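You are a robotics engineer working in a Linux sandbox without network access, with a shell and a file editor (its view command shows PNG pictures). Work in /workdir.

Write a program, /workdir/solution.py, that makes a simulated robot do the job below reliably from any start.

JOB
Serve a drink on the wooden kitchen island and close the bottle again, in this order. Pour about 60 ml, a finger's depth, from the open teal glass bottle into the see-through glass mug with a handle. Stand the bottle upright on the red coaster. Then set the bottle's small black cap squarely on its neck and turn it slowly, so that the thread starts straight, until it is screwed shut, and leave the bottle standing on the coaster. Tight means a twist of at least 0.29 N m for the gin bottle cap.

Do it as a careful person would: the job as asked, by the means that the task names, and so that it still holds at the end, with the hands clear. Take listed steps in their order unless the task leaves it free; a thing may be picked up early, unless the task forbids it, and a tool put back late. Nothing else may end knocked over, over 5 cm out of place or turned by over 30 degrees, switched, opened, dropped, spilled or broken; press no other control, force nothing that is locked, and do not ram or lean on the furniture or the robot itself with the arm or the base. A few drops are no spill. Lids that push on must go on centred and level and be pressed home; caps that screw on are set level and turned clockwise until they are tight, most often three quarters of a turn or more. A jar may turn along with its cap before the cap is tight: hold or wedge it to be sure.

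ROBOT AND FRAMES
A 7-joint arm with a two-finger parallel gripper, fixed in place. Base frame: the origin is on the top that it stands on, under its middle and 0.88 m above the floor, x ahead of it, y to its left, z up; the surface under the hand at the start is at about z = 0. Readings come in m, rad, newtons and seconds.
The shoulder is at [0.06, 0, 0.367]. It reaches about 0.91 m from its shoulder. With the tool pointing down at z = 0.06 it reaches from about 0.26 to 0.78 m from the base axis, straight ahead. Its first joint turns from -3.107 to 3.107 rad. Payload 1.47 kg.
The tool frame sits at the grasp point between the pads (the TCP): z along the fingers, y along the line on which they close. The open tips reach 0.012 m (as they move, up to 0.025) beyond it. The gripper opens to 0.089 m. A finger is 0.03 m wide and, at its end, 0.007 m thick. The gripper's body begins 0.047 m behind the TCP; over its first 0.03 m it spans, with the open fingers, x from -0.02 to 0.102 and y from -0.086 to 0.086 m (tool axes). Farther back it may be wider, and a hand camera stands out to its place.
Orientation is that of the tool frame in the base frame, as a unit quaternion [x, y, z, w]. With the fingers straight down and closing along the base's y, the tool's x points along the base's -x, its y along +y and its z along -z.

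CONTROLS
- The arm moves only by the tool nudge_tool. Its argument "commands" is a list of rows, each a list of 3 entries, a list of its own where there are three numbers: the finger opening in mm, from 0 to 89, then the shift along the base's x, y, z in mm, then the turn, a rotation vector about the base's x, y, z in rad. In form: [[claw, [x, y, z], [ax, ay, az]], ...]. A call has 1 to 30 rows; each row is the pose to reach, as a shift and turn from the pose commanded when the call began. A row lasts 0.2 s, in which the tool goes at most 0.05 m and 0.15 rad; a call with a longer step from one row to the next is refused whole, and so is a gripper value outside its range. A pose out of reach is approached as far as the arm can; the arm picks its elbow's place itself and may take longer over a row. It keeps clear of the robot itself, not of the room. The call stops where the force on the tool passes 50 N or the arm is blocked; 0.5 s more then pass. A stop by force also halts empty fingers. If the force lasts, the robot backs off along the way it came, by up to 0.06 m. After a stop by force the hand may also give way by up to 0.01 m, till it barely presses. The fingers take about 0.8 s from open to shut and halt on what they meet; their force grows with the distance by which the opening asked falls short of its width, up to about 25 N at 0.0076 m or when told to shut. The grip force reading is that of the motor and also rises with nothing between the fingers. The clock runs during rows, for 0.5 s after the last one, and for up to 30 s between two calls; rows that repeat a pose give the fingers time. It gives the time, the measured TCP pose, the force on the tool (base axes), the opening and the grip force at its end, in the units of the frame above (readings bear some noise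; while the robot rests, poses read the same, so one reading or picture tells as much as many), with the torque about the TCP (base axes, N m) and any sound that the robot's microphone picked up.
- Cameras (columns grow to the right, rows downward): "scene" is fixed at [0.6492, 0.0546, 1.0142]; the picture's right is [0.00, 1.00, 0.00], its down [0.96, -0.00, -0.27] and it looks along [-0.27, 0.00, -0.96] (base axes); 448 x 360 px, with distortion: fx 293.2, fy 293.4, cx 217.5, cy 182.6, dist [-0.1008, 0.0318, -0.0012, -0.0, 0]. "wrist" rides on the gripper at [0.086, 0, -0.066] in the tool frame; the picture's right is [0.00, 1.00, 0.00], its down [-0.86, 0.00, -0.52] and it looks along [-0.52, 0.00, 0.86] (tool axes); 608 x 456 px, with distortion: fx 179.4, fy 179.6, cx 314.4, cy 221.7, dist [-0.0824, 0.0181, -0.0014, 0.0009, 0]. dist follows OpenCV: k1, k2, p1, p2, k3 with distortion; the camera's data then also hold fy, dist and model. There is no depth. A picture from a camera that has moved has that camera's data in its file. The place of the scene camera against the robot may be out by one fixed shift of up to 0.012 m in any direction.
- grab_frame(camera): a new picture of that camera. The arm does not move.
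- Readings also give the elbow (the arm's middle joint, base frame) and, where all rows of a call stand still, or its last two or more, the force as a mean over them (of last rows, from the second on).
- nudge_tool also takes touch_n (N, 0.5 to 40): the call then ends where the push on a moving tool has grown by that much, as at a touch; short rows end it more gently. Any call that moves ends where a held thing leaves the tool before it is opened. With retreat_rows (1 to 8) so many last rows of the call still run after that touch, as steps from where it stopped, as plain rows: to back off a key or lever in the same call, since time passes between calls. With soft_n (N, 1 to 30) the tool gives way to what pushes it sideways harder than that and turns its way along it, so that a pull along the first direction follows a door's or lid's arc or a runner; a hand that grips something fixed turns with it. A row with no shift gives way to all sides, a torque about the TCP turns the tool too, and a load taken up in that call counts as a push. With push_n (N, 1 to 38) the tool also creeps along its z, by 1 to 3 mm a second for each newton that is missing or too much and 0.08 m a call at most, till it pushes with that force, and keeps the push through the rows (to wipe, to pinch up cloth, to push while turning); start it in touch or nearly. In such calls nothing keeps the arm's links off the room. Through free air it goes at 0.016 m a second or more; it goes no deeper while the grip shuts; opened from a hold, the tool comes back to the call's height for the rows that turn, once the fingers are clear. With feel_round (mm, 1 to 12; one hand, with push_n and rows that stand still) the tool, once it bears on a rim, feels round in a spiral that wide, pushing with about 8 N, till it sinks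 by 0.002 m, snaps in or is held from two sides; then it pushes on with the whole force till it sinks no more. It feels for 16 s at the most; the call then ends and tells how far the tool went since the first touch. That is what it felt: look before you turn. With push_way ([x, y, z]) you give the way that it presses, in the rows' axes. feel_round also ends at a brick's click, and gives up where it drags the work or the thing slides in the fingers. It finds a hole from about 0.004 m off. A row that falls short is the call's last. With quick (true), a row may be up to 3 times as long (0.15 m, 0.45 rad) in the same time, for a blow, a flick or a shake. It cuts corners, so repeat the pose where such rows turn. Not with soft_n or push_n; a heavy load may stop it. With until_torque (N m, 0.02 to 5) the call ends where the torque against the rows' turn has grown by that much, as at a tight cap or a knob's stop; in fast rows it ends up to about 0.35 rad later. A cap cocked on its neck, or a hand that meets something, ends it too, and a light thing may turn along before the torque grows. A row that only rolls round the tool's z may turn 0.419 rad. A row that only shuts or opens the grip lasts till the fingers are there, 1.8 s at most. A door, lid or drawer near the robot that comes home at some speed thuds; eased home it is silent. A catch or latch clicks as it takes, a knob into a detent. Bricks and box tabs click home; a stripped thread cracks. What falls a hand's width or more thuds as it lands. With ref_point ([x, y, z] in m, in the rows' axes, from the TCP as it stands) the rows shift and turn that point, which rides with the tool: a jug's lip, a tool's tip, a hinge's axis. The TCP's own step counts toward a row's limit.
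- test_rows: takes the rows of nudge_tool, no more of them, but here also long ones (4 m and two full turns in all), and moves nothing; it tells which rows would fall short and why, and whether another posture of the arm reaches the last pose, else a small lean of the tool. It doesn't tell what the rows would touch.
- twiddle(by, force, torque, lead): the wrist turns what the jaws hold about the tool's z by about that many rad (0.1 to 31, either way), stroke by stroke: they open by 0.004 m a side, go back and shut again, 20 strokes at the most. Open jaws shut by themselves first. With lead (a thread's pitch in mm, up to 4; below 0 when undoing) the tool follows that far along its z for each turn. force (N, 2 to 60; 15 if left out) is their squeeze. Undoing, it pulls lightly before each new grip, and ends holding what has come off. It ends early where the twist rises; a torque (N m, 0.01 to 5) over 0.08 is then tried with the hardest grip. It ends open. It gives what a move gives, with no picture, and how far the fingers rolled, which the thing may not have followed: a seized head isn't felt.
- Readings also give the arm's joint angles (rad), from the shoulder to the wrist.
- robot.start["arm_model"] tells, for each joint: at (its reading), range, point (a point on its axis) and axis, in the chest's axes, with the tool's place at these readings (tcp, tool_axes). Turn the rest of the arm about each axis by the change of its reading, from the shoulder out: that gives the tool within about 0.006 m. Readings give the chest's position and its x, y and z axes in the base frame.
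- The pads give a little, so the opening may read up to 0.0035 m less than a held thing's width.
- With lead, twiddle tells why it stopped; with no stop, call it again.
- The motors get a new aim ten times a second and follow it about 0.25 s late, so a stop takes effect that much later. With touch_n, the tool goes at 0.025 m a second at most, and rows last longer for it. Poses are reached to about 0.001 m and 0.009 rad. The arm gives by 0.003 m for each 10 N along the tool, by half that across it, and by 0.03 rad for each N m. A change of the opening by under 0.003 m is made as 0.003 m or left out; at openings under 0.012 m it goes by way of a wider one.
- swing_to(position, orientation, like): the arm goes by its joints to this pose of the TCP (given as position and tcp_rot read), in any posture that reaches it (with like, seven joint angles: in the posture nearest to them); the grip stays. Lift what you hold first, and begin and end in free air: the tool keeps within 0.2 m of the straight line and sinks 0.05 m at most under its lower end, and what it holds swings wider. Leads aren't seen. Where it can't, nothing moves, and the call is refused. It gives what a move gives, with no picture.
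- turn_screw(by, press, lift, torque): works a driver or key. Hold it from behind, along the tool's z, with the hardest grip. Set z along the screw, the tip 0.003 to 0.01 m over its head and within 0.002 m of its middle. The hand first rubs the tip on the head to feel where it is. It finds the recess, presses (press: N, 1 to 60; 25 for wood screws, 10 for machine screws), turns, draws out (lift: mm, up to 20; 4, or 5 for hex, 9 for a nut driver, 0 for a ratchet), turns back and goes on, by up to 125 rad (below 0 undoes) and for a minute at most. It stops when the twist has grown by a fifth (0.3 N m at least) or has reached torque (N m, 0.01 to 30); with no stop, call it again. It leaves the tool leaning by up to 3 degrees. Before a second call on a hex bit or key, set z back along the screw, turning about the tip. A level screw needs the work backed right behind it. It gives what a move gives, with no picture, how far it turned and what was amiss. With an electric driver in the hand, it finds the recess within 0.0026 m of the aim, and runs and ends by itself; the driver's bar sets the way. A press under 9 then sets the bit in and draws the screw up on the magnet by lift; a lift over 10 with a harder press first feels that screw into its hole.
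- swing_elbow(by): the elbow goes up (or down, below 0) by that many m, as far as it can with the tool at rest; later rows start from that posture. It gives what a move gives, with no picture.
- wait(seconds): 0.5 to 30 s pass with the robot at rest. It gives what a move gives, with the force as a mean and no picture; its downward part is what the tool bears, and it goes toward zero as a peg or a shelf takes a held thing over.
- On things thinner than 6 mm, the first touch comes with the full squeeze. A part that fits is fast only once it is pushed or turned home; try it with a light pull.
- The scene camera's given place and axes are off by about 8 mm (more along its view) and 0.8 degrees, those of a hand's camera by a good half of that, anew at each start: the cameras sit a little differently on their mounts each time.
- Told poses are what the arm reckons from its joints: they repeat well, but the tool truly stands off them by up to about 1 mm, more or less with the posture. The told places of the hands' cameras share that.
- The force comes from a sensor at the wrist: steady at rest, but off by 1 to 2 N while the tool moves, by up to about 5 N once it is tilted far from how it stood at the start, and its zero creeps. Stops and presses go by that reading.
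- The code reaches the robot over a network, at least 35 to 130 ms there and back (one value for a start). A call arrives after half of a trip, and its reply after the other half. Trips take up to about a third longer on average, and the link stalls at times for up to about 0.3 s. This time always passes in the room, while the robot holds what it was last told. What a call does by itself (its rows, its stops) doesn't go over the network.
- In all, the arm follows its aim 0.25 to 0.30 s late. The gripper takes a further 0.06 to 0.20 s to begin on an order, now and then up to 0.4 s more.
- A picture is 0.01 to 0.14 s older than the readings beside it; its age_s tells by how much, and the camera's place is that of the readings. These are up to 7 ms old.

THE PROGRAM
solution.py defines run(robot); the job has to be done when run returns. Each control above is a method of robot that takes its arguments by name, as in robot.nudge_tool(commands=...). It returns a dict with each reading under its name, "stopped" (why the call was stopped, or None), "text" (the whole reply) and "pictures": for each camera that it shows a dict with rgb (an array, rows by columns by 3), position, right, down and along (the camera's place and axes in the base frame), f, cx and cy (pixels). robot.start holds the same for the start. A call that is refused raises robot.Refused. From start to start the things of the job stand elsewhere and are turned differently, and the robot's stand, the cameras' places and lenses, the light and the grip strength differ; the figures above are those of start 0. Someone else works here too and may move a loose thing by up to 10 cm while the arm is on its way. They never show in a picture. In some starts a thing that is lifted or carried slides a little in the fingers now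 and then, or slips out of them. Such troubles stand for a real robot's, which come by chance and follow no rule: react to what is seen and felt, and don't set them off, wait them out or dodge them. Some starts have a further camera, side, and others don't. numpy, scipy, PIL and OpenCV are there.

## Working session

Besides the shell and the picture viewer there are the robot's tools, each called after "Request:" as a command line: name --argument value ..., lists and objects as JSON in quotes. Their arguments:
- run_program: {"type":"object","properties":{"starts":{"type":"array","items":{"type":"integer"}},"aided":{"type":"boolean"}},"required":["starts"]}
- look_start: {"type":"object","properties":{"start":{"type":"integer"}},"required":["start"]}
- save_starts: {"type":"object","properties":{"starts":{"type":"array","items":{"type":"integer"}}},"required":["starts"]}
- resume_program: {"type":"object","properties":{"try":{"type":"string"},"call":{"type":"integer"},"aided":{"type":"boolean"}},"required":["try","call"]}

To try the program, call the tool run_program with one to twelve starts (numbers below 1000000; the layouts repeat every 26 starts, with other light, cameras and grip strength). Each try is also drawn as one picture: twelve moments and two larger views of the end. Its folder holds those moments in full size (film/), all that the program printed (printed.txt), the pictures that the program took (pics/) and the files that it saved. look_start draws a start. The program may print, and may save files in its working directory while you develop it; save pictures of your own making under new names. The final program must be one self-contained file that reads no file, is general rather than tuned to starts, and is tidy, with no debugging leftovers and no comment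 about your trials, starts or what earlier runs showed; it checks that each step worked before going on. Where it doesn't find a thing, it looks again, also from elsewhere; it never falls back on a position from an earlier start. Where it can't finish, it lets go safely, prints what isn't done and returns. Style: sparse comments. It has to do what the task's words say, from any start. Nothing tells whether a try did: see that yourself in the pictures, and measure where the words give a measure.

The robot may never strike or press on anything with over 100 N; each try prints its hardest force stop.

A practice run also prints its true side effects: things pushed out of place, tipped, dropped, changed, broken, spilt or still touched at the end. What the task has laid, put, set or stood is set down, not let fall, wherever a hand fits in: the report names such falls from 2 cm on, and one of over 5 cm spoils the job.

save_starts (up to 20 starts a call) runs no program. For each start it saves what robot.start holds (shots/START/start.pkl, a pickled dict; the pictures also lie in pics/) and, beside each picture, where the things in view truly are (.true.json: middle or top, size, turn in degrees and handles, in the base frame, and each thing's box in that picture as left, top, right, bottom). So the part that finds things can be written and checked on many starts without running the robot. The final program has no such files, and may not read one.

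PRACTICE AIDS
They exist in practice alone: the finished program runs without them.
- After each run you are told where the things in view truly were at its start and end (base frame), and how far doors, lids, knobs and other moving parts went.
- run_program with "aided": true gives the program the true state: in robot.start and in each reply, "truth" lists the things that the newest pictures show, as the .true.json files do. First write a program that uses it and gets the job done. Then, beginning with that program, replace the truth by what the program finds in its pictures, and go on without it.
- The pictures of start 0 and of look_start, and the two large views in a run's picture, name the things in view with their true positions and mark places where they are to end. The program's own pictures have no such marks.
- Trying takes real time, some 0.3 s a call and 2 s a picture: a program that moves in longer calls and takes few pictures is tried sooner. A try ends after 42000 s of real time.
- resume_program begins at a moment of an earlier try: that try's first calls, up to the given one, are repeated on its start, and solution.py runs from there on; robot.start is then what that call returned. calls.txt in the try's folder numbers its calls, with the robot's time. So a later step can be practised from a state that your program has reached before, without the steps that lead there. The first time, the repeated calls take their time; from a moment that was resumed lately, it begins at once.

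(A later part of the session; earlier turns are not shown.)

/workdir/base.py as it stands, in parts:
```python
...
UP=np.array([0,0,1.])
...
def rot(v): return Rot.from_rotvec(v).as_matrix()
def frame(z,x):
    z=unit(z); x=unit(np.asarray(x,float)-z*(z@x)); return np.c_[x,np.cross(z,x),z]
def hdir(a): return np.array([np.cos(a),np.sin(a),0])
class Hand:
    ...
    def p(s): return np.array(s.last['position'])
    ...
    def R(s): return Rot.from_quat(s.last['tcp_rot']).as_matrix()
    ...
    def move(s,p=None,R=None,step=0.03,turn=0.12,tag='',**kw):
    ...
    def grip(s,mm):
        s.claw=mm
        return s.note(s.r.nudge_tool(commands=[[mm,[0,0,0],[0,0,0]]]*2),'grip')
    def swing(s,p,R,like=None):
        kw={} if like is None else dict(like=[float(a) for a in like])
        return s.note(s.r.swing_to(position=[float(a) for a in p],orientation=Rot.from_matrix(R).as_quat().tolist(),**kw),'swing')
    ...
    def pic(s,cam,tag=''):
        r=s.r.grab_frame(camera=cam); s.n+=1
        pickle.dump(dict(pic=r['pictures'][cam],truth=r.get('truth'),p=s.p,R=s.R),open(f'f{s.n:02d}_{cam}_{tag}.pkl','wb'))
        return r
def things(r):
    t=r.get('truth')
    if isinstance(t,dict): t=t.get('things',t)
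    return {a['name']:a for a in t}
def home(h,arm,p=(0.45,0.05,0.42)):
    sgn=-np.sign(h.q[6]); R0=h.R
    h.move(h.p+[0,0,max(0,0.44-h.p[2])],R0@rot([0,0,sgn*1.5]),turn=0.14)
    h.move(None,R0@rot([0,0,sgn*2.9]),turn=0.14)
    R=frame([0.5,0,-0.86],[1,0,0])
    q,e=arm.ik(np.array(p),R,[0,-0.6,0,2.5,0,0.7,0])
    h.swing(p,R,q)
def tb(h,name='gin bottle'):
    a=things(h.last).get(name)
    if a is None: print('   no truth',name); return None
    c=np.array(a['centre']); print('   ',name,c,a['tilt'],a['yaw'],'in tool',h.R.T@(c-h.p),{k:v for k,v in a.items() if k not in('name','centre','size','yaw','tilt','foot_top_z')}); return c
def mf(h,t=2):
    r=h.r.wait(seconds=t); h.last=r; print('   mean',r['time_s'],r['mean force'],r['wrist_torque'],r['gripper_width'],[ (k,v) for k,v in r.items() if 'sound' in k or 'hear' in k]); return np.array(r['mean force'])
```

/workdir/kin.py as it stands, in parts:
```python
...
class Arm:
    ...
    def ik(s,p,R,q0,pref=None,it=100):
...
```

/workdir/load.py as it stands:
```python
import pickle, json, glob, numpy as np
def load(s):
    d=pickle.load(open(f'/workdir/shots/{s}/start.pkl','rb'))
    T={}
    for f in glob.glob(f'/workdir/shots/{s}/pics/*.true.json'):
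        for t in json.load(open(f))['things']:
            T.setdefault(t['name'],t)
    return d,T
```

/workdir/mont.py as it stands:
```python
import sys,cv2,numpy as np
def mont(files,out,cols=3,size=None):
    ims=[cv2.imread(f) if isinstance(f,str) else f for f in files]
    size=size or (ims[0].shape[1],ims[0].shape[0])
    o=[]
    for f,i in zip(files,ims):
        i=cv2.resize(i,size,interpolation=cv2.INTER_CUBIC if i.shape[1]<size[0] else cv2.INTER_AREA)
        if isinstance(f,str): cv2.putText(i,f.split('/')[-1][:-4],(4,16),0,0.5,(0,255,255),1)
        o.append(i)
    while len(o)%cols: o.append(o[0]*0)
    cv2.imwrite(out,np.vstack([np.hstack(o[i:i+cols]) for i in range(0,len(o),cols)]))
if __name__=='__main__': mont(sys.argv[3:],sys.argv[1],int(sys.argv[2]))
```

View /workdir/view/m.png

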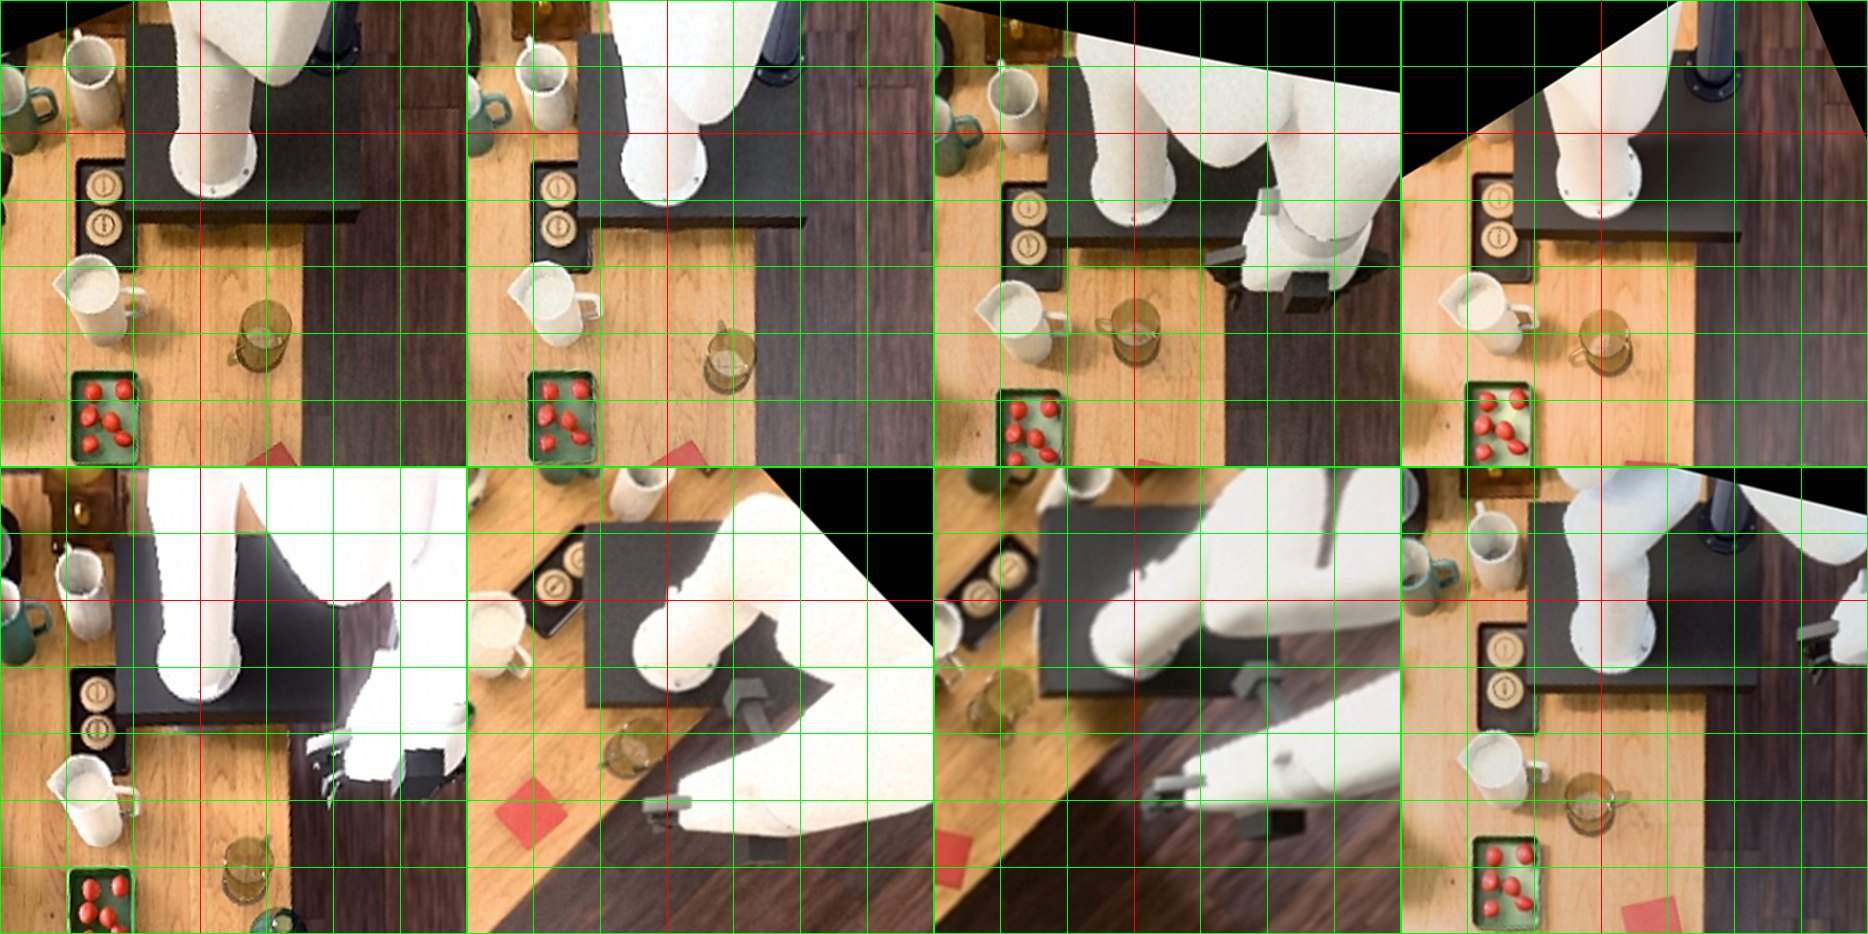

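View /workdir/view/m2.png

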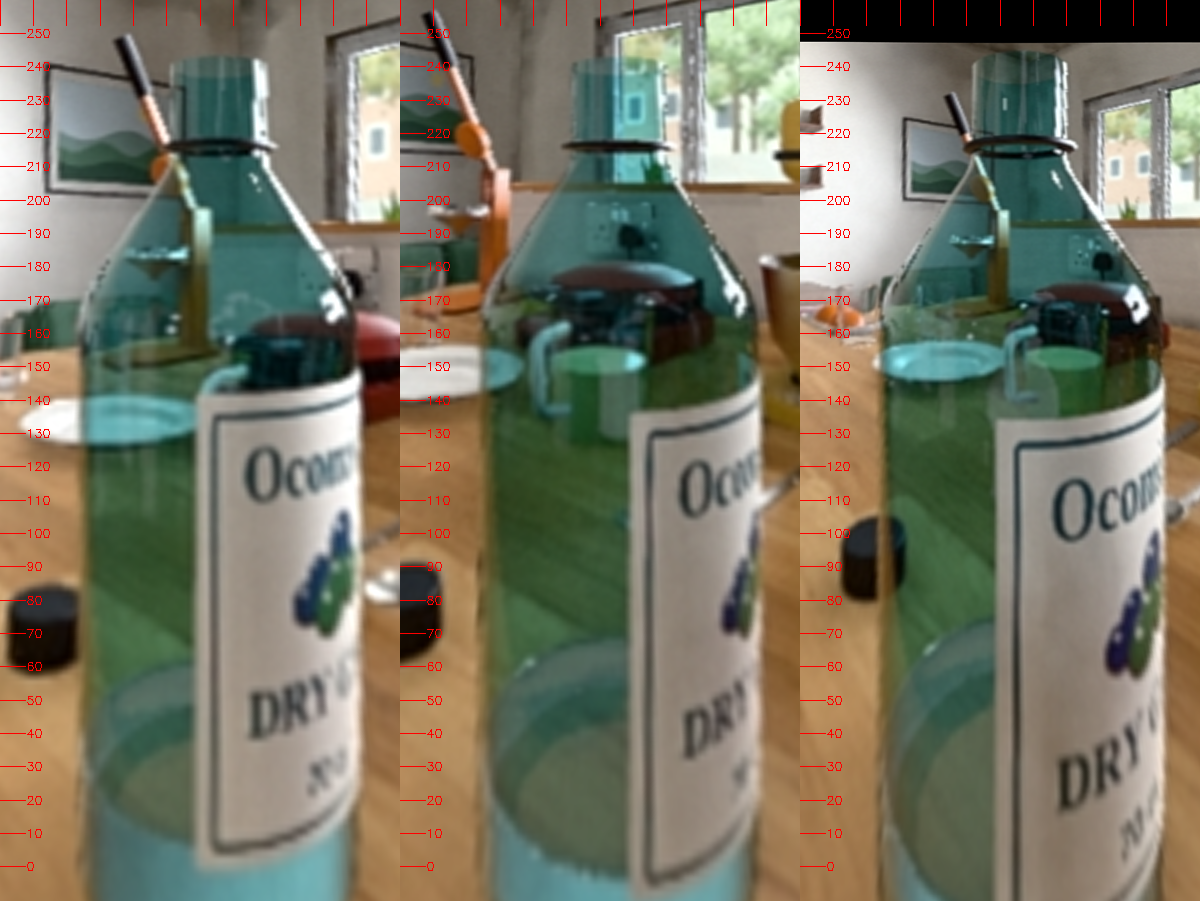

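```bash
cd /workdir; python3 - <<'E'
from load import *; from cam import *; from mont import mont
import pickle
from scipy.spatial.transform import Rotation as Rot
for s in range(0,40,3):
    d,T=load(s); p=d['pictures']['wrist']; R=Rot.from_quat(d['tcp_rot']).as_matrix()
    print(s,p['f'],p['fy'],p['cx'],p['cy'],p['dist'],np.round(R.T@(p['position']-d['position']),4),np.round(R.T@p['along'],3),np.round(R.T@p['right'],3),d['gripper_width'])
ims=[]
for s in (0,21,20):
    d,T=load(s); im=d['pictures']['wrist']['rgb'][235:456,100:530,::-1]
    ims.append((255*(im/255.)**0.6).astype(np.uint8))
mont(ims,'view/m.png',1,(430*3,221*3))
E
```

```text
0 179.4 179.6 314.4 221.7 [-0.0824  0.0181 -0.0014  0.0009  0.    ] [ 0.0862 -0.0006 -0.0658] [-0.518  0.001  0.856] [ 0.     1.    -0.001] 0.0889
3 179.4 179.6 314.4 221.7 [-0.0824  0.0181 -0.0014  0.0009  0.    ] [ 0.0858  0.0005 -0.0661] [-0.517 -0.     0.856] [0. 1. 0.] 0.0888
6 179.4 179.6 314.4 221.7 [-0.0824  0.0181 -0.0014  0.0009  0.    ] [ 0.0859 -0.0003 -0.0662] [-0.518  0.     0.856] [0. 1. 0.] 0.0889
9 179.4 179.6 314.4 221.7 [-0.0824  0.0181 -0.0014  0.0009  0.    ] [ 0.0861  0.0004 -0.0662] [-0.516  0.001  0.856] [ 0.001  1.    -0.   ] 0.0888
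12 179.4 179.6 314.4 221.7 [-0.0824  0.0181 -0.0014  0.0009  0.    ] [ 0.0859  0.0004 -0.0661] [-0.519  0.001  0.855] [ 0.001  1.    -0.001] 0.0888
15 179.4 179.6 314.4 221.7 [-0.0824  0.0181 -0.0014  0.0009  0.    ] [ 0.0874  0.0001 -0.0662] [-0.517  0.     0.856] [0.001 1.    0.   ] 0.0888
18 179.4 179.6 314.4 221.7 [-0.0824  0.0181 -0.0014  0.0009  0.    ] [ 0.0869 -0.0001 -0.0662] [-0.517  0.001  0.856] [-0.001  1.    -0.002] 0.0889
21 179.4 179.6 314.4 221.7 [-0.0824  0.0181 -0.0014  0.0009  0.    ] [ 0.0868 -0.0002 -0.066 ] [-0.516 -0.001  0.856] [0.    1.    0.002] 0.0889
24 179.4 179.6 314.4 221.7 [-0.0824  0.0181 -0.0014  0.0009  0.    ] [ 0.0871 -0.0007 -0.0661] [-0.515 -0.     0.857] [0.001 1.    0.001] 0.0887
27 179.4 179.6 314.4 221.7 [-0.0824  0.0181 -0.0014  0.0009  0.    ] [ 0.0869 -0.0002 -0.0662] [-0.518  0.003  0.855] [ 0.003  1.    -0.002] 0.0888
30 179.4 179.6 314.4 221.7 [-0.0824  0.0181 -0.0014  0.0009  0.    ] [ 0.087  -0.0003 -0.0662] [-0.516 -0.     0.857] [-0.  1.  0.] 0.0888
33 179.4 179.6 314.4 221.7 [-0.0824  0.0181 -0.0014  0.0009  0.    ] [ 0.0871  0.0004 -0.0662] [-0.517 -0.002  0.856] [-0.001  1.     0.002] 0.0888
36 179.4 179.6 314.4 221.7 [-0.0824  0.0181 -0.0014  0.0009  0.    ] [ 0.0865  0.0003 -0.066 ] [-0.518  0.     0.855] [0.001 1.    0.   ] 0.0888
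39 179.4 179.6 314.4 221.7 [-0.0824  0.0181 -0.0014  0.0009  0.    ] [ 0.087   0.0002 -0.0663] [-0.518  0.     0.856] [0.001 1.    0.001] 0.0887
```

View /workdir/view/m.png

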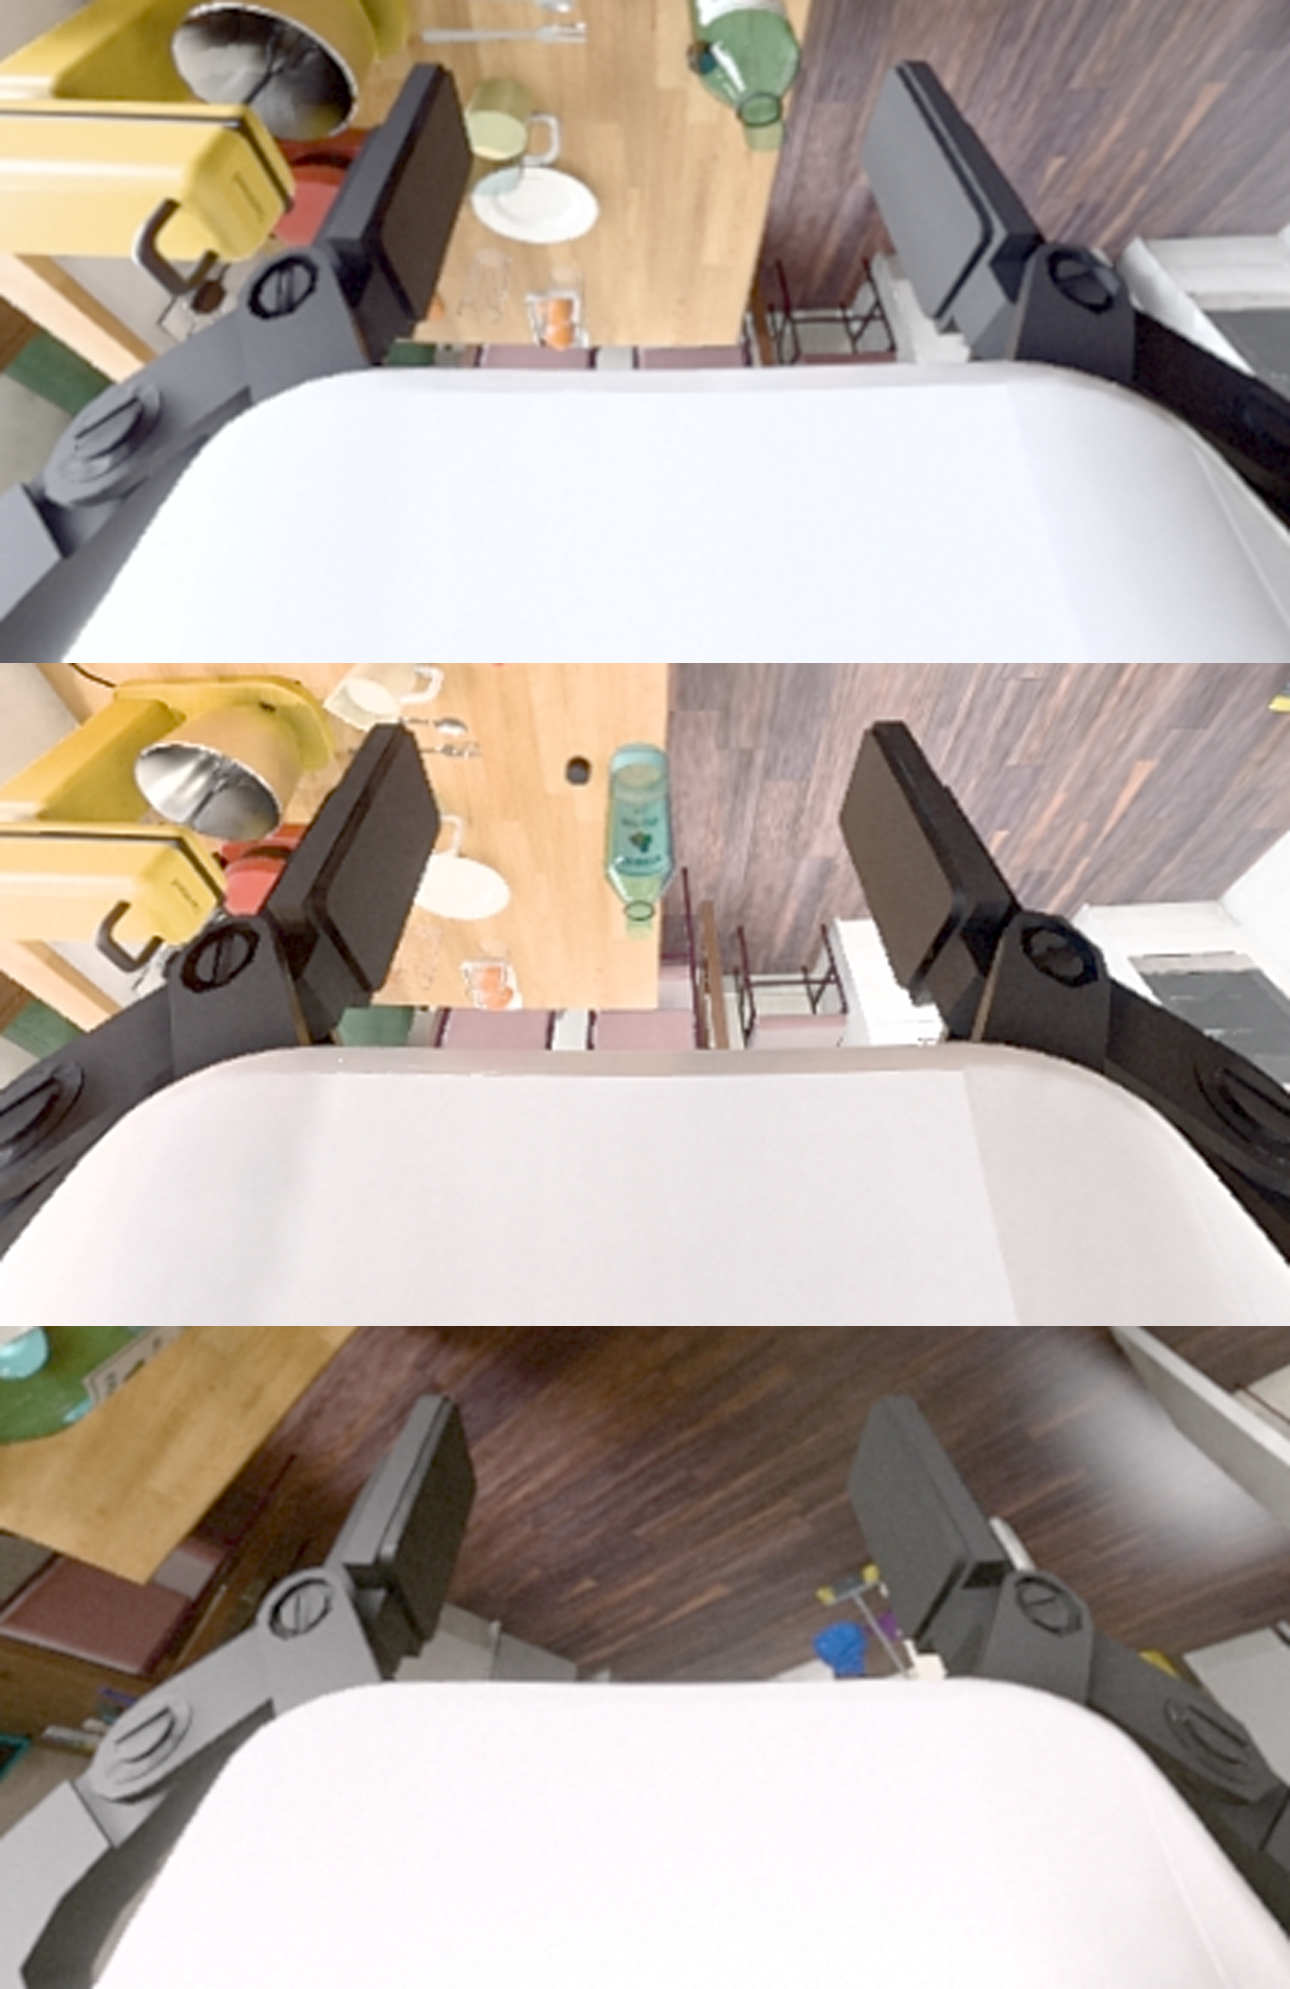

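```bash
cd /workdir; cat kin.py base.py > solution.py; cat >> solution.py <<'E'
def run(robot):
    h=Hand(robot); arm=Arm(robot.start)
    T=things(robot.start)
    b=np.array(T['gin bottle']['centre']); c=np.array(T['coaster']['centre'])
    home(h,arm)
    h.pic('wrist'); h.pic('scene')
    h.move([0.72,0.05,0.36]); r=h.pic('wrist'); k=np.array(things(r)['gin bottle cap']['centre'])
    a=-0.8
    Rg=frame(hdir(a),UP)
    g=np.array([b[0],b[1],0.118])
    p=g-0.12*hdir(a)
    q,e=arm.ik(p+[0,0,0.22],Rg,[0.6,0.4,-0.1,2,-1.6,1.4,2.5])
    h.swing(p+[0,0,0.22],Rg,q)
    h.move(p,Rg); h.move(p,Rg)
    h.pic('wrist')
    h.move(g-0.05*hdir(a),Rg);h.move(g-0.05*hdir(a),Rg); h.pic('wrist')
    h.move(g,Rg,step=0.01,touch_n=5)
    mf(h,1); tb(h)
    h.grip(0); h.pic('wrist'); tb(h)
    h.move(h.p+[0,0,0.04],step=0.01); mf(h,1); tb(h); h.pic('wrist')
    Rp=frame(hdir(-1.3),UP)
    h.move([c[0],c[1],0.145],Rp,step=0.015,turn=0.06);h.move([c[0],c[1],0.145],Rp); tb(h)
    h.move([c[0],c[1],0.115],Rp,step=0.004,touch_n=5); tb(h); mf(h,1)
    h.grip(89)
    h.move(h.p-0.1*Rp[:,2],Rp,step=0.015); h.pic('wrist'); b=tb(h)
    h.move(h.p+[0,0,0.25])
    Rd=frame([0,0,-1],[1,0,0])
    p=np.array([k[0]-0.03,k[1],0.33])
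    q,e=arm.ik(p,Rd,[0,0.4,0,1.5,0,1.2,0]); h.swing(p,Rd,q)
    h.move([k[0],k[1],0.08],Rd);h.move([k[0],k[1],0.08],Rd); h.pic('wrist')
    h.claw=55
    h.move([k[0],k[1],0.04],Rd);h.move([k[0],k[1],0.04],Rd); h.pic('wrist')
    h.move([k[0],k[1],0.026],Rd,step=0.004,touch_n=5)
    h.grip(0); h.pic('wrist'); tb(h,'gin bottle cap')
    h.move([k[0],k[1],0.30],Rd); h.pic('wrist'); tb(h,'gin bottle cap')
    R1=Rd@rot([0,0,-2.4])
    h.move([b[0],b[1],0.30],R1);h.move([b[0],b[1],0.285],R1);h.move([b[0],b[1],0.285],R1);h.pic('wrist'); tb(h,'gin bottle cap'); tb(h)
    print('\n'*2500)
E
```

```text
(no output)
```

Request:
run_program --starts '[6,3]' --aided true

```text
start 6: the program ran to its end; ended at 64 s after 45 calls; force stops 0; side effects: gin bottle/cap is still touched; picture: runs/008_start6/film.png
truly, at the start (base frame, m): gin bottle middle [0.64, 0.114, 0.122], turned -98.0 degrees; glass mug middle [0.203, 0.097, 0.05], turned -160.0 degrees; coaster middle [0.466, 0.059, 0.003], turned 114.0 degrees; strawberry middle [0.402, -0.141, 0.015], turned -105.0 degrees; strawberry middle [0.323, -0.139, 0.015], turned -3.0 degrees; strawberry middle [0.375, -0.161, 0.016], turned 22.0 degrees; milk jug middle [0.21, -0.162, 0.065], turned 90.0 degrees; punnet middle [0.37, -0.17, 0.015], turned 0.0 degrees; cream jug middle [0.54, -0.173, 0.045], turned 90.0 degrees; strawberry middle [0.367, -0.195, 0.017], turned -13.0 degrees; strawberry middle [0.411, -0.194, 0.016], turned -20.0 degrees; strawberry middle [0.328, -0.189, 0.017], turned 1.0 degrees
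truly, at the end (base frame, m): gin bottle middle [0.467, 0.059, 0.128], turned -125.0 degrees; glass mug middle [0.203, 0.097, 0.05], turned -160.0 degrees; coaster middle [0.466, 0.059, 0.003], turned 114.0 degrees; gin bottle cap middle [0.467, 0.059, 0.272], turned 137.0 degrees; strawberry middle [0.402, -0.141, 0.015], turned -105.0 degrees; cream jug middle [0.54, -0.173, 0.045], turned 90.0 degrees; strawberry middle [0.375, -0.161, 0.016], turned 22.0 degrees; strawberry middle [0.323, -0.139, 0.015], turned -3.0 degrees; punnet middle [0.37, -0.17, 0.015], turned 0.0 degrees; strawberry middle [0.411, -0.194, 0.016], turned -20.0 degrees; strawberry middle [0.367, -0.195, 0.017], turned -13.0 degrees; strawberry middle [0.328, -0.189, 0.017], turned 1.0 degrees; teaspoon middle [0.64, -0.18, 0.004], turned 85.0 degrees; milk jug middle [0.21, -0.162, 0.065], turned 90.0 degrees; fork middle [0.695, -0.2, 0.002], turned 92.0 degrees
truly, parts that move: mixer whisk turns from 0 (shut) to 360 (open) degrees: -0 at the start, -0 to -0 on the way, -0 at the end

start 3: the program ran to its end; ended at 64 s after 45 calls; force stops 0; side effects: gin bottle/cap is still touched; picture: runs/008_start3/film.png
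truly, at the start (base frame, m): gin bottle middle [0.608, 0.024, 0.122], turned 97.0 degrees; glass mug middle [0.283, 0.109, 0.05], turned 160.0 degrees; coaster middle [0.502, 0.116, 0.003], turned -92.0 degrees
truly, at the end (base frame, m): gin bottle middle [0.502, 0.116, 0.128], turned 68.0 degrees; glass mug middle [0.283, 0.109, 0.05], turned 160.0 degrees; coaster middle [0.502, 0.116, 0.003], turned -92.0 degrees; gin bottle cap middle [0.502, 0.116, 0.27], turned 137.0 degrees; cream jug middle [0.54, -0.173, 0.045], turned 90.0 degrees; strawberry middle [0.402, -0.141, 0.015], turned -105.0 degrees; strawberry middle [0.375, -0.161, 0.016], turned 22.0 degrees; strawberry middle [0.323, -0.139, 0.015], turned -3.0 degrees; teaspoon middle [0.64, -0.18, 0.004], turned 85.0 degrees; punnet middle [0.37, -0.17, 0.015], turned 0.0 degrees; strawberry middle [0.411, -0.194, 0.016], turned -20.0 degrees; strawberry middle [0.367, -0.195, 0.017], turned -13.0 degrees; strawberry middle [0.328, -0.189, 0.017], turned 1.0 degrees
truly, parts that move: mixer whisk turns from 0 (shut) to 360 (open) degrees: -0 at the start, -0 to -0 on the way, -0 at the end
```

```bash
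cd /workdir; for d in $(ls -d runs/* | tail -2); do ls -l --time-style=full-iso $d/film.png; cut -c1-250 $d/printed.txt | grep -v '^$' | sed 's/rot \[[^]]*\]//' | tail -42; ls $d/pics | grep png | tr '\n' ' '; tail -1 $d/calls.txt; done
```

```text
-rw-r--r-- 1 agent agent 1647482 1970-01-01 00:00:00.000000000 +0000 runs/008_start3/film.png
 t 2.8 p [0.3638, 0.144, 0.4396]  F [-0.2, -0.3, -0.5] T [0.03, -0.03, 0.0] w 0.0888 0.0 q [0.846, -0.51, -0.304, 2.169, -0.148, 1.464, -1.045] 
 t 5.5 p [0.3642, 0.1443, 0.44]  F [0.2, -0.4, -0.1] T [0.06, 0.02, 0.0] w 0.0888 0.0 q [0.532, -0.478, -0.07, 2.169, -0.031, 1.452, 0.23] 
swing t 7.2 p [0.4502, 0.0503, 0.4201]  F [0.5, 0.9, 0.0] T [-0.11, 0.07, -0.07] w 0.0888 0.1 q [0.03, -0.689, 0.112, 2.566, 0.007, 0.742, 0.134] 
 t 10.1 p [0.7204, 0.0496, 0.3599]  F [0.6, 1.0, -0.1] T [-0.13, 0.06, -0.08] w 0.0888 0.0 q [-0.028, 0.298, 0.122, 1.773, -0.143, 0.555, 0.183] 
swing t 13.7 p [0.5237, 0.1101, 0.3375]  F [-0.4, -1.3, -1.3] T [-0.13, -0.15, 0.2] w 0.0888 0.1 q [0.7, 0.209, 0.082, 2.346, -1.576, 1.59, 2.553] 
 t 16.0 p [0.5255, 0.1104, 0.118]  F [-0.8, -1.4, -1.1] T [-0.1, -0.12, 0.24] w 0.0888 0.0 q [0.763, 0.874, 0.014, 2.086, -1.574, 1.585, 2.96] 
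 t 16.9 p [0.5238, 0.11, 0.1185]  F [-1.0, -1.4, -0.9] T [-0.09, -0.11, 0.25] w 0.0888 0.0 q [0.759, 0.867, 0.017, 2.087, -1.566, 1.581, 2.951] 
 t 18.2 p [0.5732, 0.0601, 0.1182]  F [-0.7, -1.4, -1.6] T [-0.15, -0.17, 0.23] w 0.0888 0.0 q [0.672, 0.878, -0.072, 2.07, -1.703, 1.487, 2.96] 
 t 19.1 p [0.5733, 0.0596, 0.1181]  F [-0.6, -1.4, -1.4] T [-0.14, -0.15, 0.22] w 0.0888 0.1 q [0.672, 0.878, -0.073, 2.07, -1.705, 1.485, 2.96] 
 t 21.9 p [0.6083, 0.0239, 0.1177]  F [-0.6, -1.3, -1.3] T [-0.13, -0.15, 0.2] w 0.0888 0.1 q [0.607, 0.902, -0.133, 2.025, -1.792, 1.421, 2.948] 
   mean 23.5 [-0.58, -1.27, -1.21] [-0.12, -0.13, 0.19] 0.0888 []
    gin bottle [0.608 0.024 0.122] 0 97.0 in tool [ 0.0042  0.     -0.0001] {}
grip t 25.7 p [0.6078, 0.0237, 0.1177]  F [-0.1, -1.0, -1.2] T [-0.2, -0.17, 0.19] w 0.0823 22.3 q [0.607, 0.902, -0.133, 2.026, -1.792, 1.422, 2.951] 
    gin bottle [0.608 0.024 0.122] 0 97.0 in tool [ 0.0043 -0.0003 -0.0001] {}
 t 27.6 p [0.6079, 0.0238, 0.1571]  F [-0.9, -1.2, -8.1] T [-0.14, -0.16, 0.22] w 0.0823 21.7 q [0.613, 0.782, -0.143, 2.096, -1.798, 1.41, 2.901] 
   mean 29.3 [-0.76, -1.25, -8.15] [-0.15, -0.17, 0.2] 0.0823 []
    gin bottle [0.608 0.024 0.161] 0 97.0 in tool [0.0037 0.     0.    ] {}
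 t 32.1 p [0.5018, 0.1157, 0.1451]  F [-2.1, -3.2, -8.8] T [-0.27, -0.09, 0.43] w 0.0823 21.8 q [0.754, 0.97, 0.035, 1.721, -1.124, 1.808, 2.751] 
 t 32.9 p [0.5017, 0.1161, 0.1451]  F [-2.1, -3.2, -8.4] T [-0.23, -0.08, 0.43] w 0.0823 21.4 q [0.754, 0.97, 0.035, 1.721, -1.124, 1.808, 2.752] 
    gin bottle [0.502 0.116 0.149] 0 68.0 in tool [ 0.0039 -0.0003  0.0002] {}
 t 35.1 p [0.5021, 0.1161, 0.124]  F [-2.0, -3.2, -6.8] T [-0.25, -0.05, 0.46] w 0.0823 22.3 q [0.759, 1.03, 0.03, 1.681, -1.121, 1.796, 2.768] stopped in row 8: the force on the tool changed by as much as was asked; 
    gin bottle [0.502 0.116 0.128] 0 68.0 in tool [0.004  0.0001 0.0001] {}
   mean 36.7 [-1.8, -3.21, -7.03] [-0.23, -0.05, 0.44] 0.0823 []
grip t 38.0 p [0.5032, 0.1158, 0.1241]  F [-2.0, -3.0, -1.7] T [-0.24, -0.08, 0.4] w 0.0888 0.1 q [0.754, 1.03, 0.03, 1.674, -1.114, 1.794, 2.768] 
 t 40.0 p [0.4761, 0.2123, 0.124]  F [-1.9, -3.0, -1.6] T [-0.23, -0.08, 0.39] w 0.0888 0.0 q [0.901, 1.162, 0.066, 1.396, -1.025, 1.955, 2.681] 
    gin bottle [0.502 0.116 0.128] 0 68.0 in tool [0.0041 0.001  0.0997] {}
 t 42.6 p [0.4759, 0.2124, 0.3736]  F [-2.1, -3.0, -1.8] T [-0.24, -0.09, 0.43] w 0.0888 0.2 q [0.92, 0.607, 0.065, 1.625, -1.115, 2.124, 2.368] 
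swing t 46.1 p [0.6904, 0.0297, 0.33]  F [0.2, -0.1, -0.4] T [0.01, 0.01, 0.0] w 0.0888 0.0 q [0.033, 0.574, 0.021, 1.241, -0.009, 1.323, 0.047] 
 t 48.6 p [0.7197, 0.0305, 0.08]  F [0.3, 0.0, 0.1] T [0.01, 0.03, 0.0] w 0.0888 0.0 q [0.037, 0.979, 0.014, 1.288, -0.014, 0.876, 0.058] 
 t 49.4 p [0.7199, 0.0295, 0.0798]  F [0.2, 0.0, -0.1] T [0.0, 0.02, -0.01] w 0.0888 0.1 q [0.033, 0.979, 0.016, 1.288, -0.016, 0.876, 0.047] 
 t 50.6 p [0.72, 0.03, 0.0405]  F [-0.4, 0.0, 0.0] T [0.02, -0.06, -0.01] w 0.0547 0.0 q [0.038, 1.061, 0.01, 1.262, -0.016, 0.819, 0.059] 
 t 51.5 p [0.7197, 0.0306, 0.0391]  F [0.0, -0.2, 0.0] T [0.04, 0.0, 0.0] w 0.0547 0.0 q [0.038, 1.063, 0.012, 1.262, -0.017, 0.817, 0.052] 
 t 53.0 p [0.72, 0.0294, 0.0267]  F [0.1, -0.1, 0.0] T [0.01, 0.01, 0.0] w 0.0547 0.0 q [0.037, 1.091, 0.012, 1.246, -0.017, 0.803, 0.051] 
grip t 54.5 p [0.7201, 0.0294, 0.027]  F [0.1, 0.1, 0.2] T [-0.01, 0.0, -0.01] w 0.034 21.4 q [0.037, 1.091, 0.012, 1.246, -0.017, 0.803, 0.051] 
    gin bottle cap [0.72  0.03  0.012] 0 0.0 in tool [-0.0001 -0.0006  0.015 ] {}
 t 57.3 p [0.7197, 0.0304, 0.2991]  F [0.2, 0.0, -0.8] T [0.0, 0.02, 0.0] w 0.034 21.3 q [0.037, 0.728, 0.014, 1.08, -0.009, 1.339, 0.056] 
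    gin bottle cap [0.719 0.031 0.284] 0 -1.0 in tool [-0.0006 -0.0006  0.0151] {}
 t 62.3 p [0.5023, 0.1164, 0.3012]  F [-0.1, -0.1, -0.1] T [0.03, -0.02, 0.0] w 0.034 22.1 q [-0.108, -0.016, 0.363, 2.135, 0.007, 1.019, -2.149] 
 t 63.1 p [0.5019, 0.1156, 0.2844]  F [0.0, 0.0, -0.3] T [0.01, -0.01, 0.0] w 0.034 21.8 q [-0.106, 0.003, 0.363, 2.164, -0.002, 0.97, -2.143] 
 t 64.0 p [0.502, 0.1153, 0.2852]  F [-0.1, -0.1, -0.2] T [0.01, -0.03, -0.01] w 0.034 22.3 q [-0.106, 0.003, 0.363, 2.164, -0.002, 0.974, -2.143] 
    gin bottle cap [0.502 0.116 0.27 ] 0 137.0 in tool [0.0005 0.0005 0.0152] {}
    gin bottle [0.502 0.116 0.128] 0 68.0 in tool [0.0004 0.0002 0.1572] {}
000_scene.png 000_wrist.png 005_wrist.png 006_scene.png 008_wrist.png 013_wrist.png 017_wrist.png 022_wrist.png 025_wrist.png 034_wrist.png 040_wrist.png 044_wrist.png 047_wrist.png 050_wrist.png 055_wrist.png 45 64.1 s grab_frame
-rw-r--r-- 1 agent agent 1627025 1970-01-01 00:00:00.000000000 +0000 runs/008_start6/film.png
 t 2.8 p [0.3873, 0.0562, 0.4401]  F [-0.2, 0.0, 0.0] T [-0.01, -0.04, 0.0] w 0.0889 0.0 q [0.904, -0.602, -0.525, 2.173, -0.293, 1.506, -1.162] 
 t 5.5 p [0.3877, 0.0571, 0.4398]  F [-0.1, 0.1, -0.1] T [-0.01, -0.01, 0.01] w 0.0889 0.1 q [0.571, -0.524, -0.297, 2.18, -0.147, 1.466, 0.082] 
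swing t 7.1 p [0.4497, 0.0501, 0.4199]  F [-0.4, -0.1, -0.2] T [0.01, -0.08, 0.01] w 0.0889 0.1 q [0.028, -0.691, 0.113, 2.566, 0.005, 0.745, 0.133] 
 t 10.0 p [0.7208, 0.0502, 0.3605]  F [-0.2, 0.1, 0.1] T [-0.02, -0.02, 0.0] w 0.0889 0.1 q [-0.026, 0.297, 0.12, 1.773, -0.143, 0.552, 0.182] 
swing t 13.4 p [0.5562, 0.2007, 0.3379]  F [-0.8, 0.4, -0.4] T [-0.05, -0.06, 0.06] w 0.0889 0.1 q [0.812, 0.435, 0.066, 2.014, -1.51, 1.656, 2.452] 
 t 15.7 p [0.5566, 0.1999, 0.1176]  F [-0.9, 0.4, -0.4] T [-0.05, -0.06, 0.07] w 0.0889 0.2 q [0.829, 1.004, 0.042, 1.77, -1.506, 1.634, 2.777] 
 t 16.5 p [0.5564, 0.1998, 0.118]  F [-0.8, 0.4, -0.5] T [-0.06, -0.07, 0.07] w 0.0889 0.0 q [0.827, 1.0, 0.044, 1.773, -1.506, 1.632, 2.775] 
 t 17.9 p [0.6049, 0.1495, 0.1182]  F [-0.7, 0.3, -0.6] T [-0.08, -0.08, 0.06] w 0.0889 0.1 q [0.744, 0.997, -0.031, 1.784, -1.606, 1.531, 2.779] 
 t 18.7 p [0.6051, 0.1493, 0.1186]  F [-0.7, 0.5, -0.6] T [-0.08, -0.08, 0.04] w 0.0889 0.0 q [0.742, 0.995, -0.031, 1.784, -1.607, 1.529, 2.779] 
 t 21.5 p [0.6405, 0.1148, 0.1177]  F [-0.9, 0.5, -0.4] T [-0.06, -0.06, 0.06] w 0.0889 0.1 q [0.679, 1.016, -0.08, 1.745, -1.665, 1.461, 2.768] 
   mean 23.1 [-0.87, 0.65, -0.45] [-0.06, -0.07, 0.04] 0.0889 []
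    gin bottle [0.64  0.114 0.122] 0 -98.0 in tool [0.0044 0.0009 0.0007] {}
grip t 25.1 p [0.6398, 0.1141, 0.1178]  F [-2.1, -0.2, 0.1] T [-0.01, -0.08, 0.06] w 0.0821 27.9 q [0.681, 1.016, -0.08, 1.747, -1.663, 1.463, 2.772] 
    gin bottle [0.641 0.114 0.122] 0 -97.0 in tool [ 0.0042 -0.0008  0.0009] {}
 t 26.6 p [0.6402, 0.1143, 0.1576]  F [-0.8, 0.5, -7.4] T [-0.07, -0.07, 0.04] w 0.0821 28.1 q [0.686, 0.902, -0.087, 1.819, -1.665, 1.456, 2.728] 
   mean 28.2 [-0.78, 0.45, -7.46] [-0.06, -0.07, 0.05] 0.0821 []
    gin bottle [0.642 0.114 0.161] 0 -97.0 in tool [ 0.0036 -0.001   0.0015] {}
 t 31.6 p [0.4663, 0.06, 0.1453]  F [-0.6, 0.7, -7.0] T [0.01, -0.01, 0.09] w 0.0821 27.9 q [0.73, 0.846, 0.012, 1.986, -1.129, 1.712, 2.868] 
 t 32.4 p [0.4653, 0.0583, 0.1448]  F [-0.6, 0.5, -6.9] T [0.0, -0.01, 0.08] w 0.0821 27.6 q [0.73, 0.855, 0.009, 1.979, -1.122, 1.719, 2.869] 
    gin bottle [0.466 0.058 0.149] 0 -126.0 in tool [ 0.0042 -0.0006  0.0005] {}
 t 34.5 p [0.4668, 0.059, 0.124]  F [-0.5, 0.8, -5.1] T [-0.04, -0.06, 0.1] w 0.0821 28.2 q [0.731, 0.909, 0.005, 1.948, -1.127, 1.696, 2.892] stopped in row 8: the force on the tool changed by as much as was asked; t
    gin bottle [0.468 0.058 0.128] 0 -125.0 in tool [ 0.004  -0.0009  0.0013] {}
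   mean 36.1 [-0.62, 0.73, -5.69] [-0.06, -0.06, 0.11] 0.0821 []
grip t 37.3 p [0.4667, 0.059, 0.124]  F [-0.8, 0.8, -0.1] T [-0.02, -0.02, 0.11] w 0.0889 0.1 q [0.731, 0.909, 0.005, 1.948, -1.127, 1.696, 2.89] 
 t 39.4 p [0.4394, 0.1557, 0.1242]  F [-0.7, 0.6, -0.2] T [-0.03, -0.03, 0.09] w 0.0889 0.1 q [0.869, 1.005, 0.07, 1.726, -0.995, 1.852, 2.836] 
    gin bottle [0.467 0.059 0.128] 0 -125.0 in tool [ 0.0038 -0.0003  0.1006] {}
 t 41.9 p [0.4397, 0.1551, 0.3741]  F [-0.8, 0.7, -0.3] T [-0.05, -0.03, 0.09] w 0.0889 0.0 q [0.874, 0.41, 0.094, 1.923, -1.068, 2.07, 2.478] 
swing t 45.5 p [0.6903, 0.0304, 0.33]  F [0.1, -0.3, 0.0] T [0.04, 0.01, 0.0] w 0.0889 0.1 q [0.014, 0.581, 0.049, 1.229, -0.024, 1.333, 0.061] 
 t 48.1 p [0.7198, 0.0293, 0.0797]  F [-0.3, -0.1, -0.1] T [0.02, -0.04, 0.0] w 0.0889 0.1 q [0.023, 0.976, 0.033, 1.293, -0.04, 0.871, 0.07] 
 t 48.9 p [0.7192, 0.0307, 0.0798]  F [-0.3, -0.1, 0.3] T [0.01, -0.04, 0.0] w 0.0889 0.2 q [0.024, 0.976, 0.033, 1.297, -0.042, 0.869, 0.072] 
 t 50.1 p [0.7209, 0.0296, 0.0412]  F [0.1, 0.0, 0.4] T [0.0, 0.01, 0.0] w 0.0547 0.0 q [0.017, 1.063, 0.038, 1.257, -0.038, 0.822, 0.056] 
 t 50.9 p [0.7198, 0.0294, 0.0397]  F [0.0, 0.0, 0.1] T [0.0, -0.01, 0.0] w 0.0547 0.0 q [0.019, 1.061, 0.035, 1.264, -0.037, 0.815, 0.063] 
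 t 52.5 p [0.7201, 0.0306, 0.0253]  F [0.0, -0.1, 0.1] T [0.02, 0.0, 0.0] w 0.0547 0.1 q [0.028, 1.1, 0.028, 1.234, -0.042, 0.813, 0.073] 
grip t 53.9 p [0.7201, 0.0306, 0.0253]  F [0.0, 0.0, 0.3] T [0.0, 0.0, 0.0] w 0.0338 28.0 q [0.028, 1.1, 0.028, 1.234, -0.042, 0.813, 0.073] 
    gin bottle cap [0.72  0.03  0.012] 0 0.0 in tool [-0.      0.0005  0.0133] {}
 t 56.8 p [0.7198, 0.0297, 0.3006]  F [-0.1, -0.1, 0.2] T [0.01, -0.02, -0.01] w 0.0338 27.9 q [0.023, 0.723, 0.037, 1.084, -0.023, 1.335, 0.058] 
    gin bottle cap [0.719 0.03  0.287] 1 0.0 in tool [-0.0008 -0.0002  0.0136] {}
 t 61.9 p [0.467, 0.0593, 0.3001]  F [-0.1, 0.1, -0.2] T [-0.01, -0.02, 0.0] w 0.0338 27.8 q [-0.136, -0.169, 0.269, 2.299, 0.058, 1.005, -2.3] 
 t 62.8 p [0.4668, 0.059, 0.2843]  F [-0.3, -0.1, 0.0] T [0.01, -0.04, 0.0] w 0.0338 28.0 q [-0.134, -0.148, 0.269, 2.327, 0.052, 0.96, -2.304] 
 t 63.6 p [0.4667, 0.0591, 0.2857]  F [-0.1, 0.1, 0.1] T [-0.01, -0.02, 0.0] w 0.0338 28.0 q [-0.134, -0.152, 0.274, 2.325, 0.044, 0.96, -2.285] 
    gin bottle cap [0.467 0.059 0.272] 1 137.0 in tool [-0.0002  0.0002  0.0137] {}
    gin bottle [0.467 0.059 0.128] 0 -125.0 in tool [0.0005 0.0005 0.1577] {}
000_scene.png 000_wrist.png 005_wrist.png 006_scene.png 008_wrist.png 013_wrist.png 017_wrist.png 022_wrist.png 025_wrist.png 034_wrist.png 040_wrist.png 044_wrist.png 047_wrist.png 050_wrist.png 055_wrist.png 45 63.7 s grab_frame
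```

```bash
cd /workdir; d=runs/008_start3; python3 mont.py view/m.png 3 $d/pics/{017,034,040,044,047,055}_wrist.png; cat kin.py base.py > solution.py; cat >> solution.py <<'E'
def run(robot):
    h=Hand(robot); h.claw=0
    def st(tag,r):
        h.last=r; a=things(r).get('gin bottle cap',{}); b=things(r).get('gin bottle',{}); c=things(r).get('coaster',{})
        print(tag,r['time_s'],r['position'],'F',r['wrist_force'],'Tz',r['wrist_torque'][2],'q7',r['joint angles'][6],'cap',a.get('centre'),a.get('yaw'),a.get('tilt'),'bot',b.get('centre'),b.get('yaw'),b.get('tilt'),'co',c.get('yaw'),(r['stopped'] or '')[:90],[ (k,v) for k,v in r.items() if k not in('stopped','text','time_s','position','tcp_rot','wrist_force','wrist_torque','gripper_width','grasp_force','joint angles','elbow','chest position','chest axes','truth','pictures','mean force') and 'allow' not in k])
    st('down',robot.nudge_tool(commands=[[0,[0,0,-2*(i+1)],[0,0,0]] for i in range(25)],touch_n=3))
    h.pic('wrist')
    st('push',robot.nudge_tool(commands=[[0,[0,0,0],[0,0,0]]]*8,push_n=5))
    h.pic('wrist')
    for k in range(16):
        st('turn',robot.nudge_tool(commands=[[0,[0,0,0],[0,0,-0.08*(i+1)]] for i in range(4)],push_n=5,until_torque=0.3))
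        if h.last['stopped']: break
    h.pic('wrist')
    print('\n'*2500)
E
```

```text
(no output)
```

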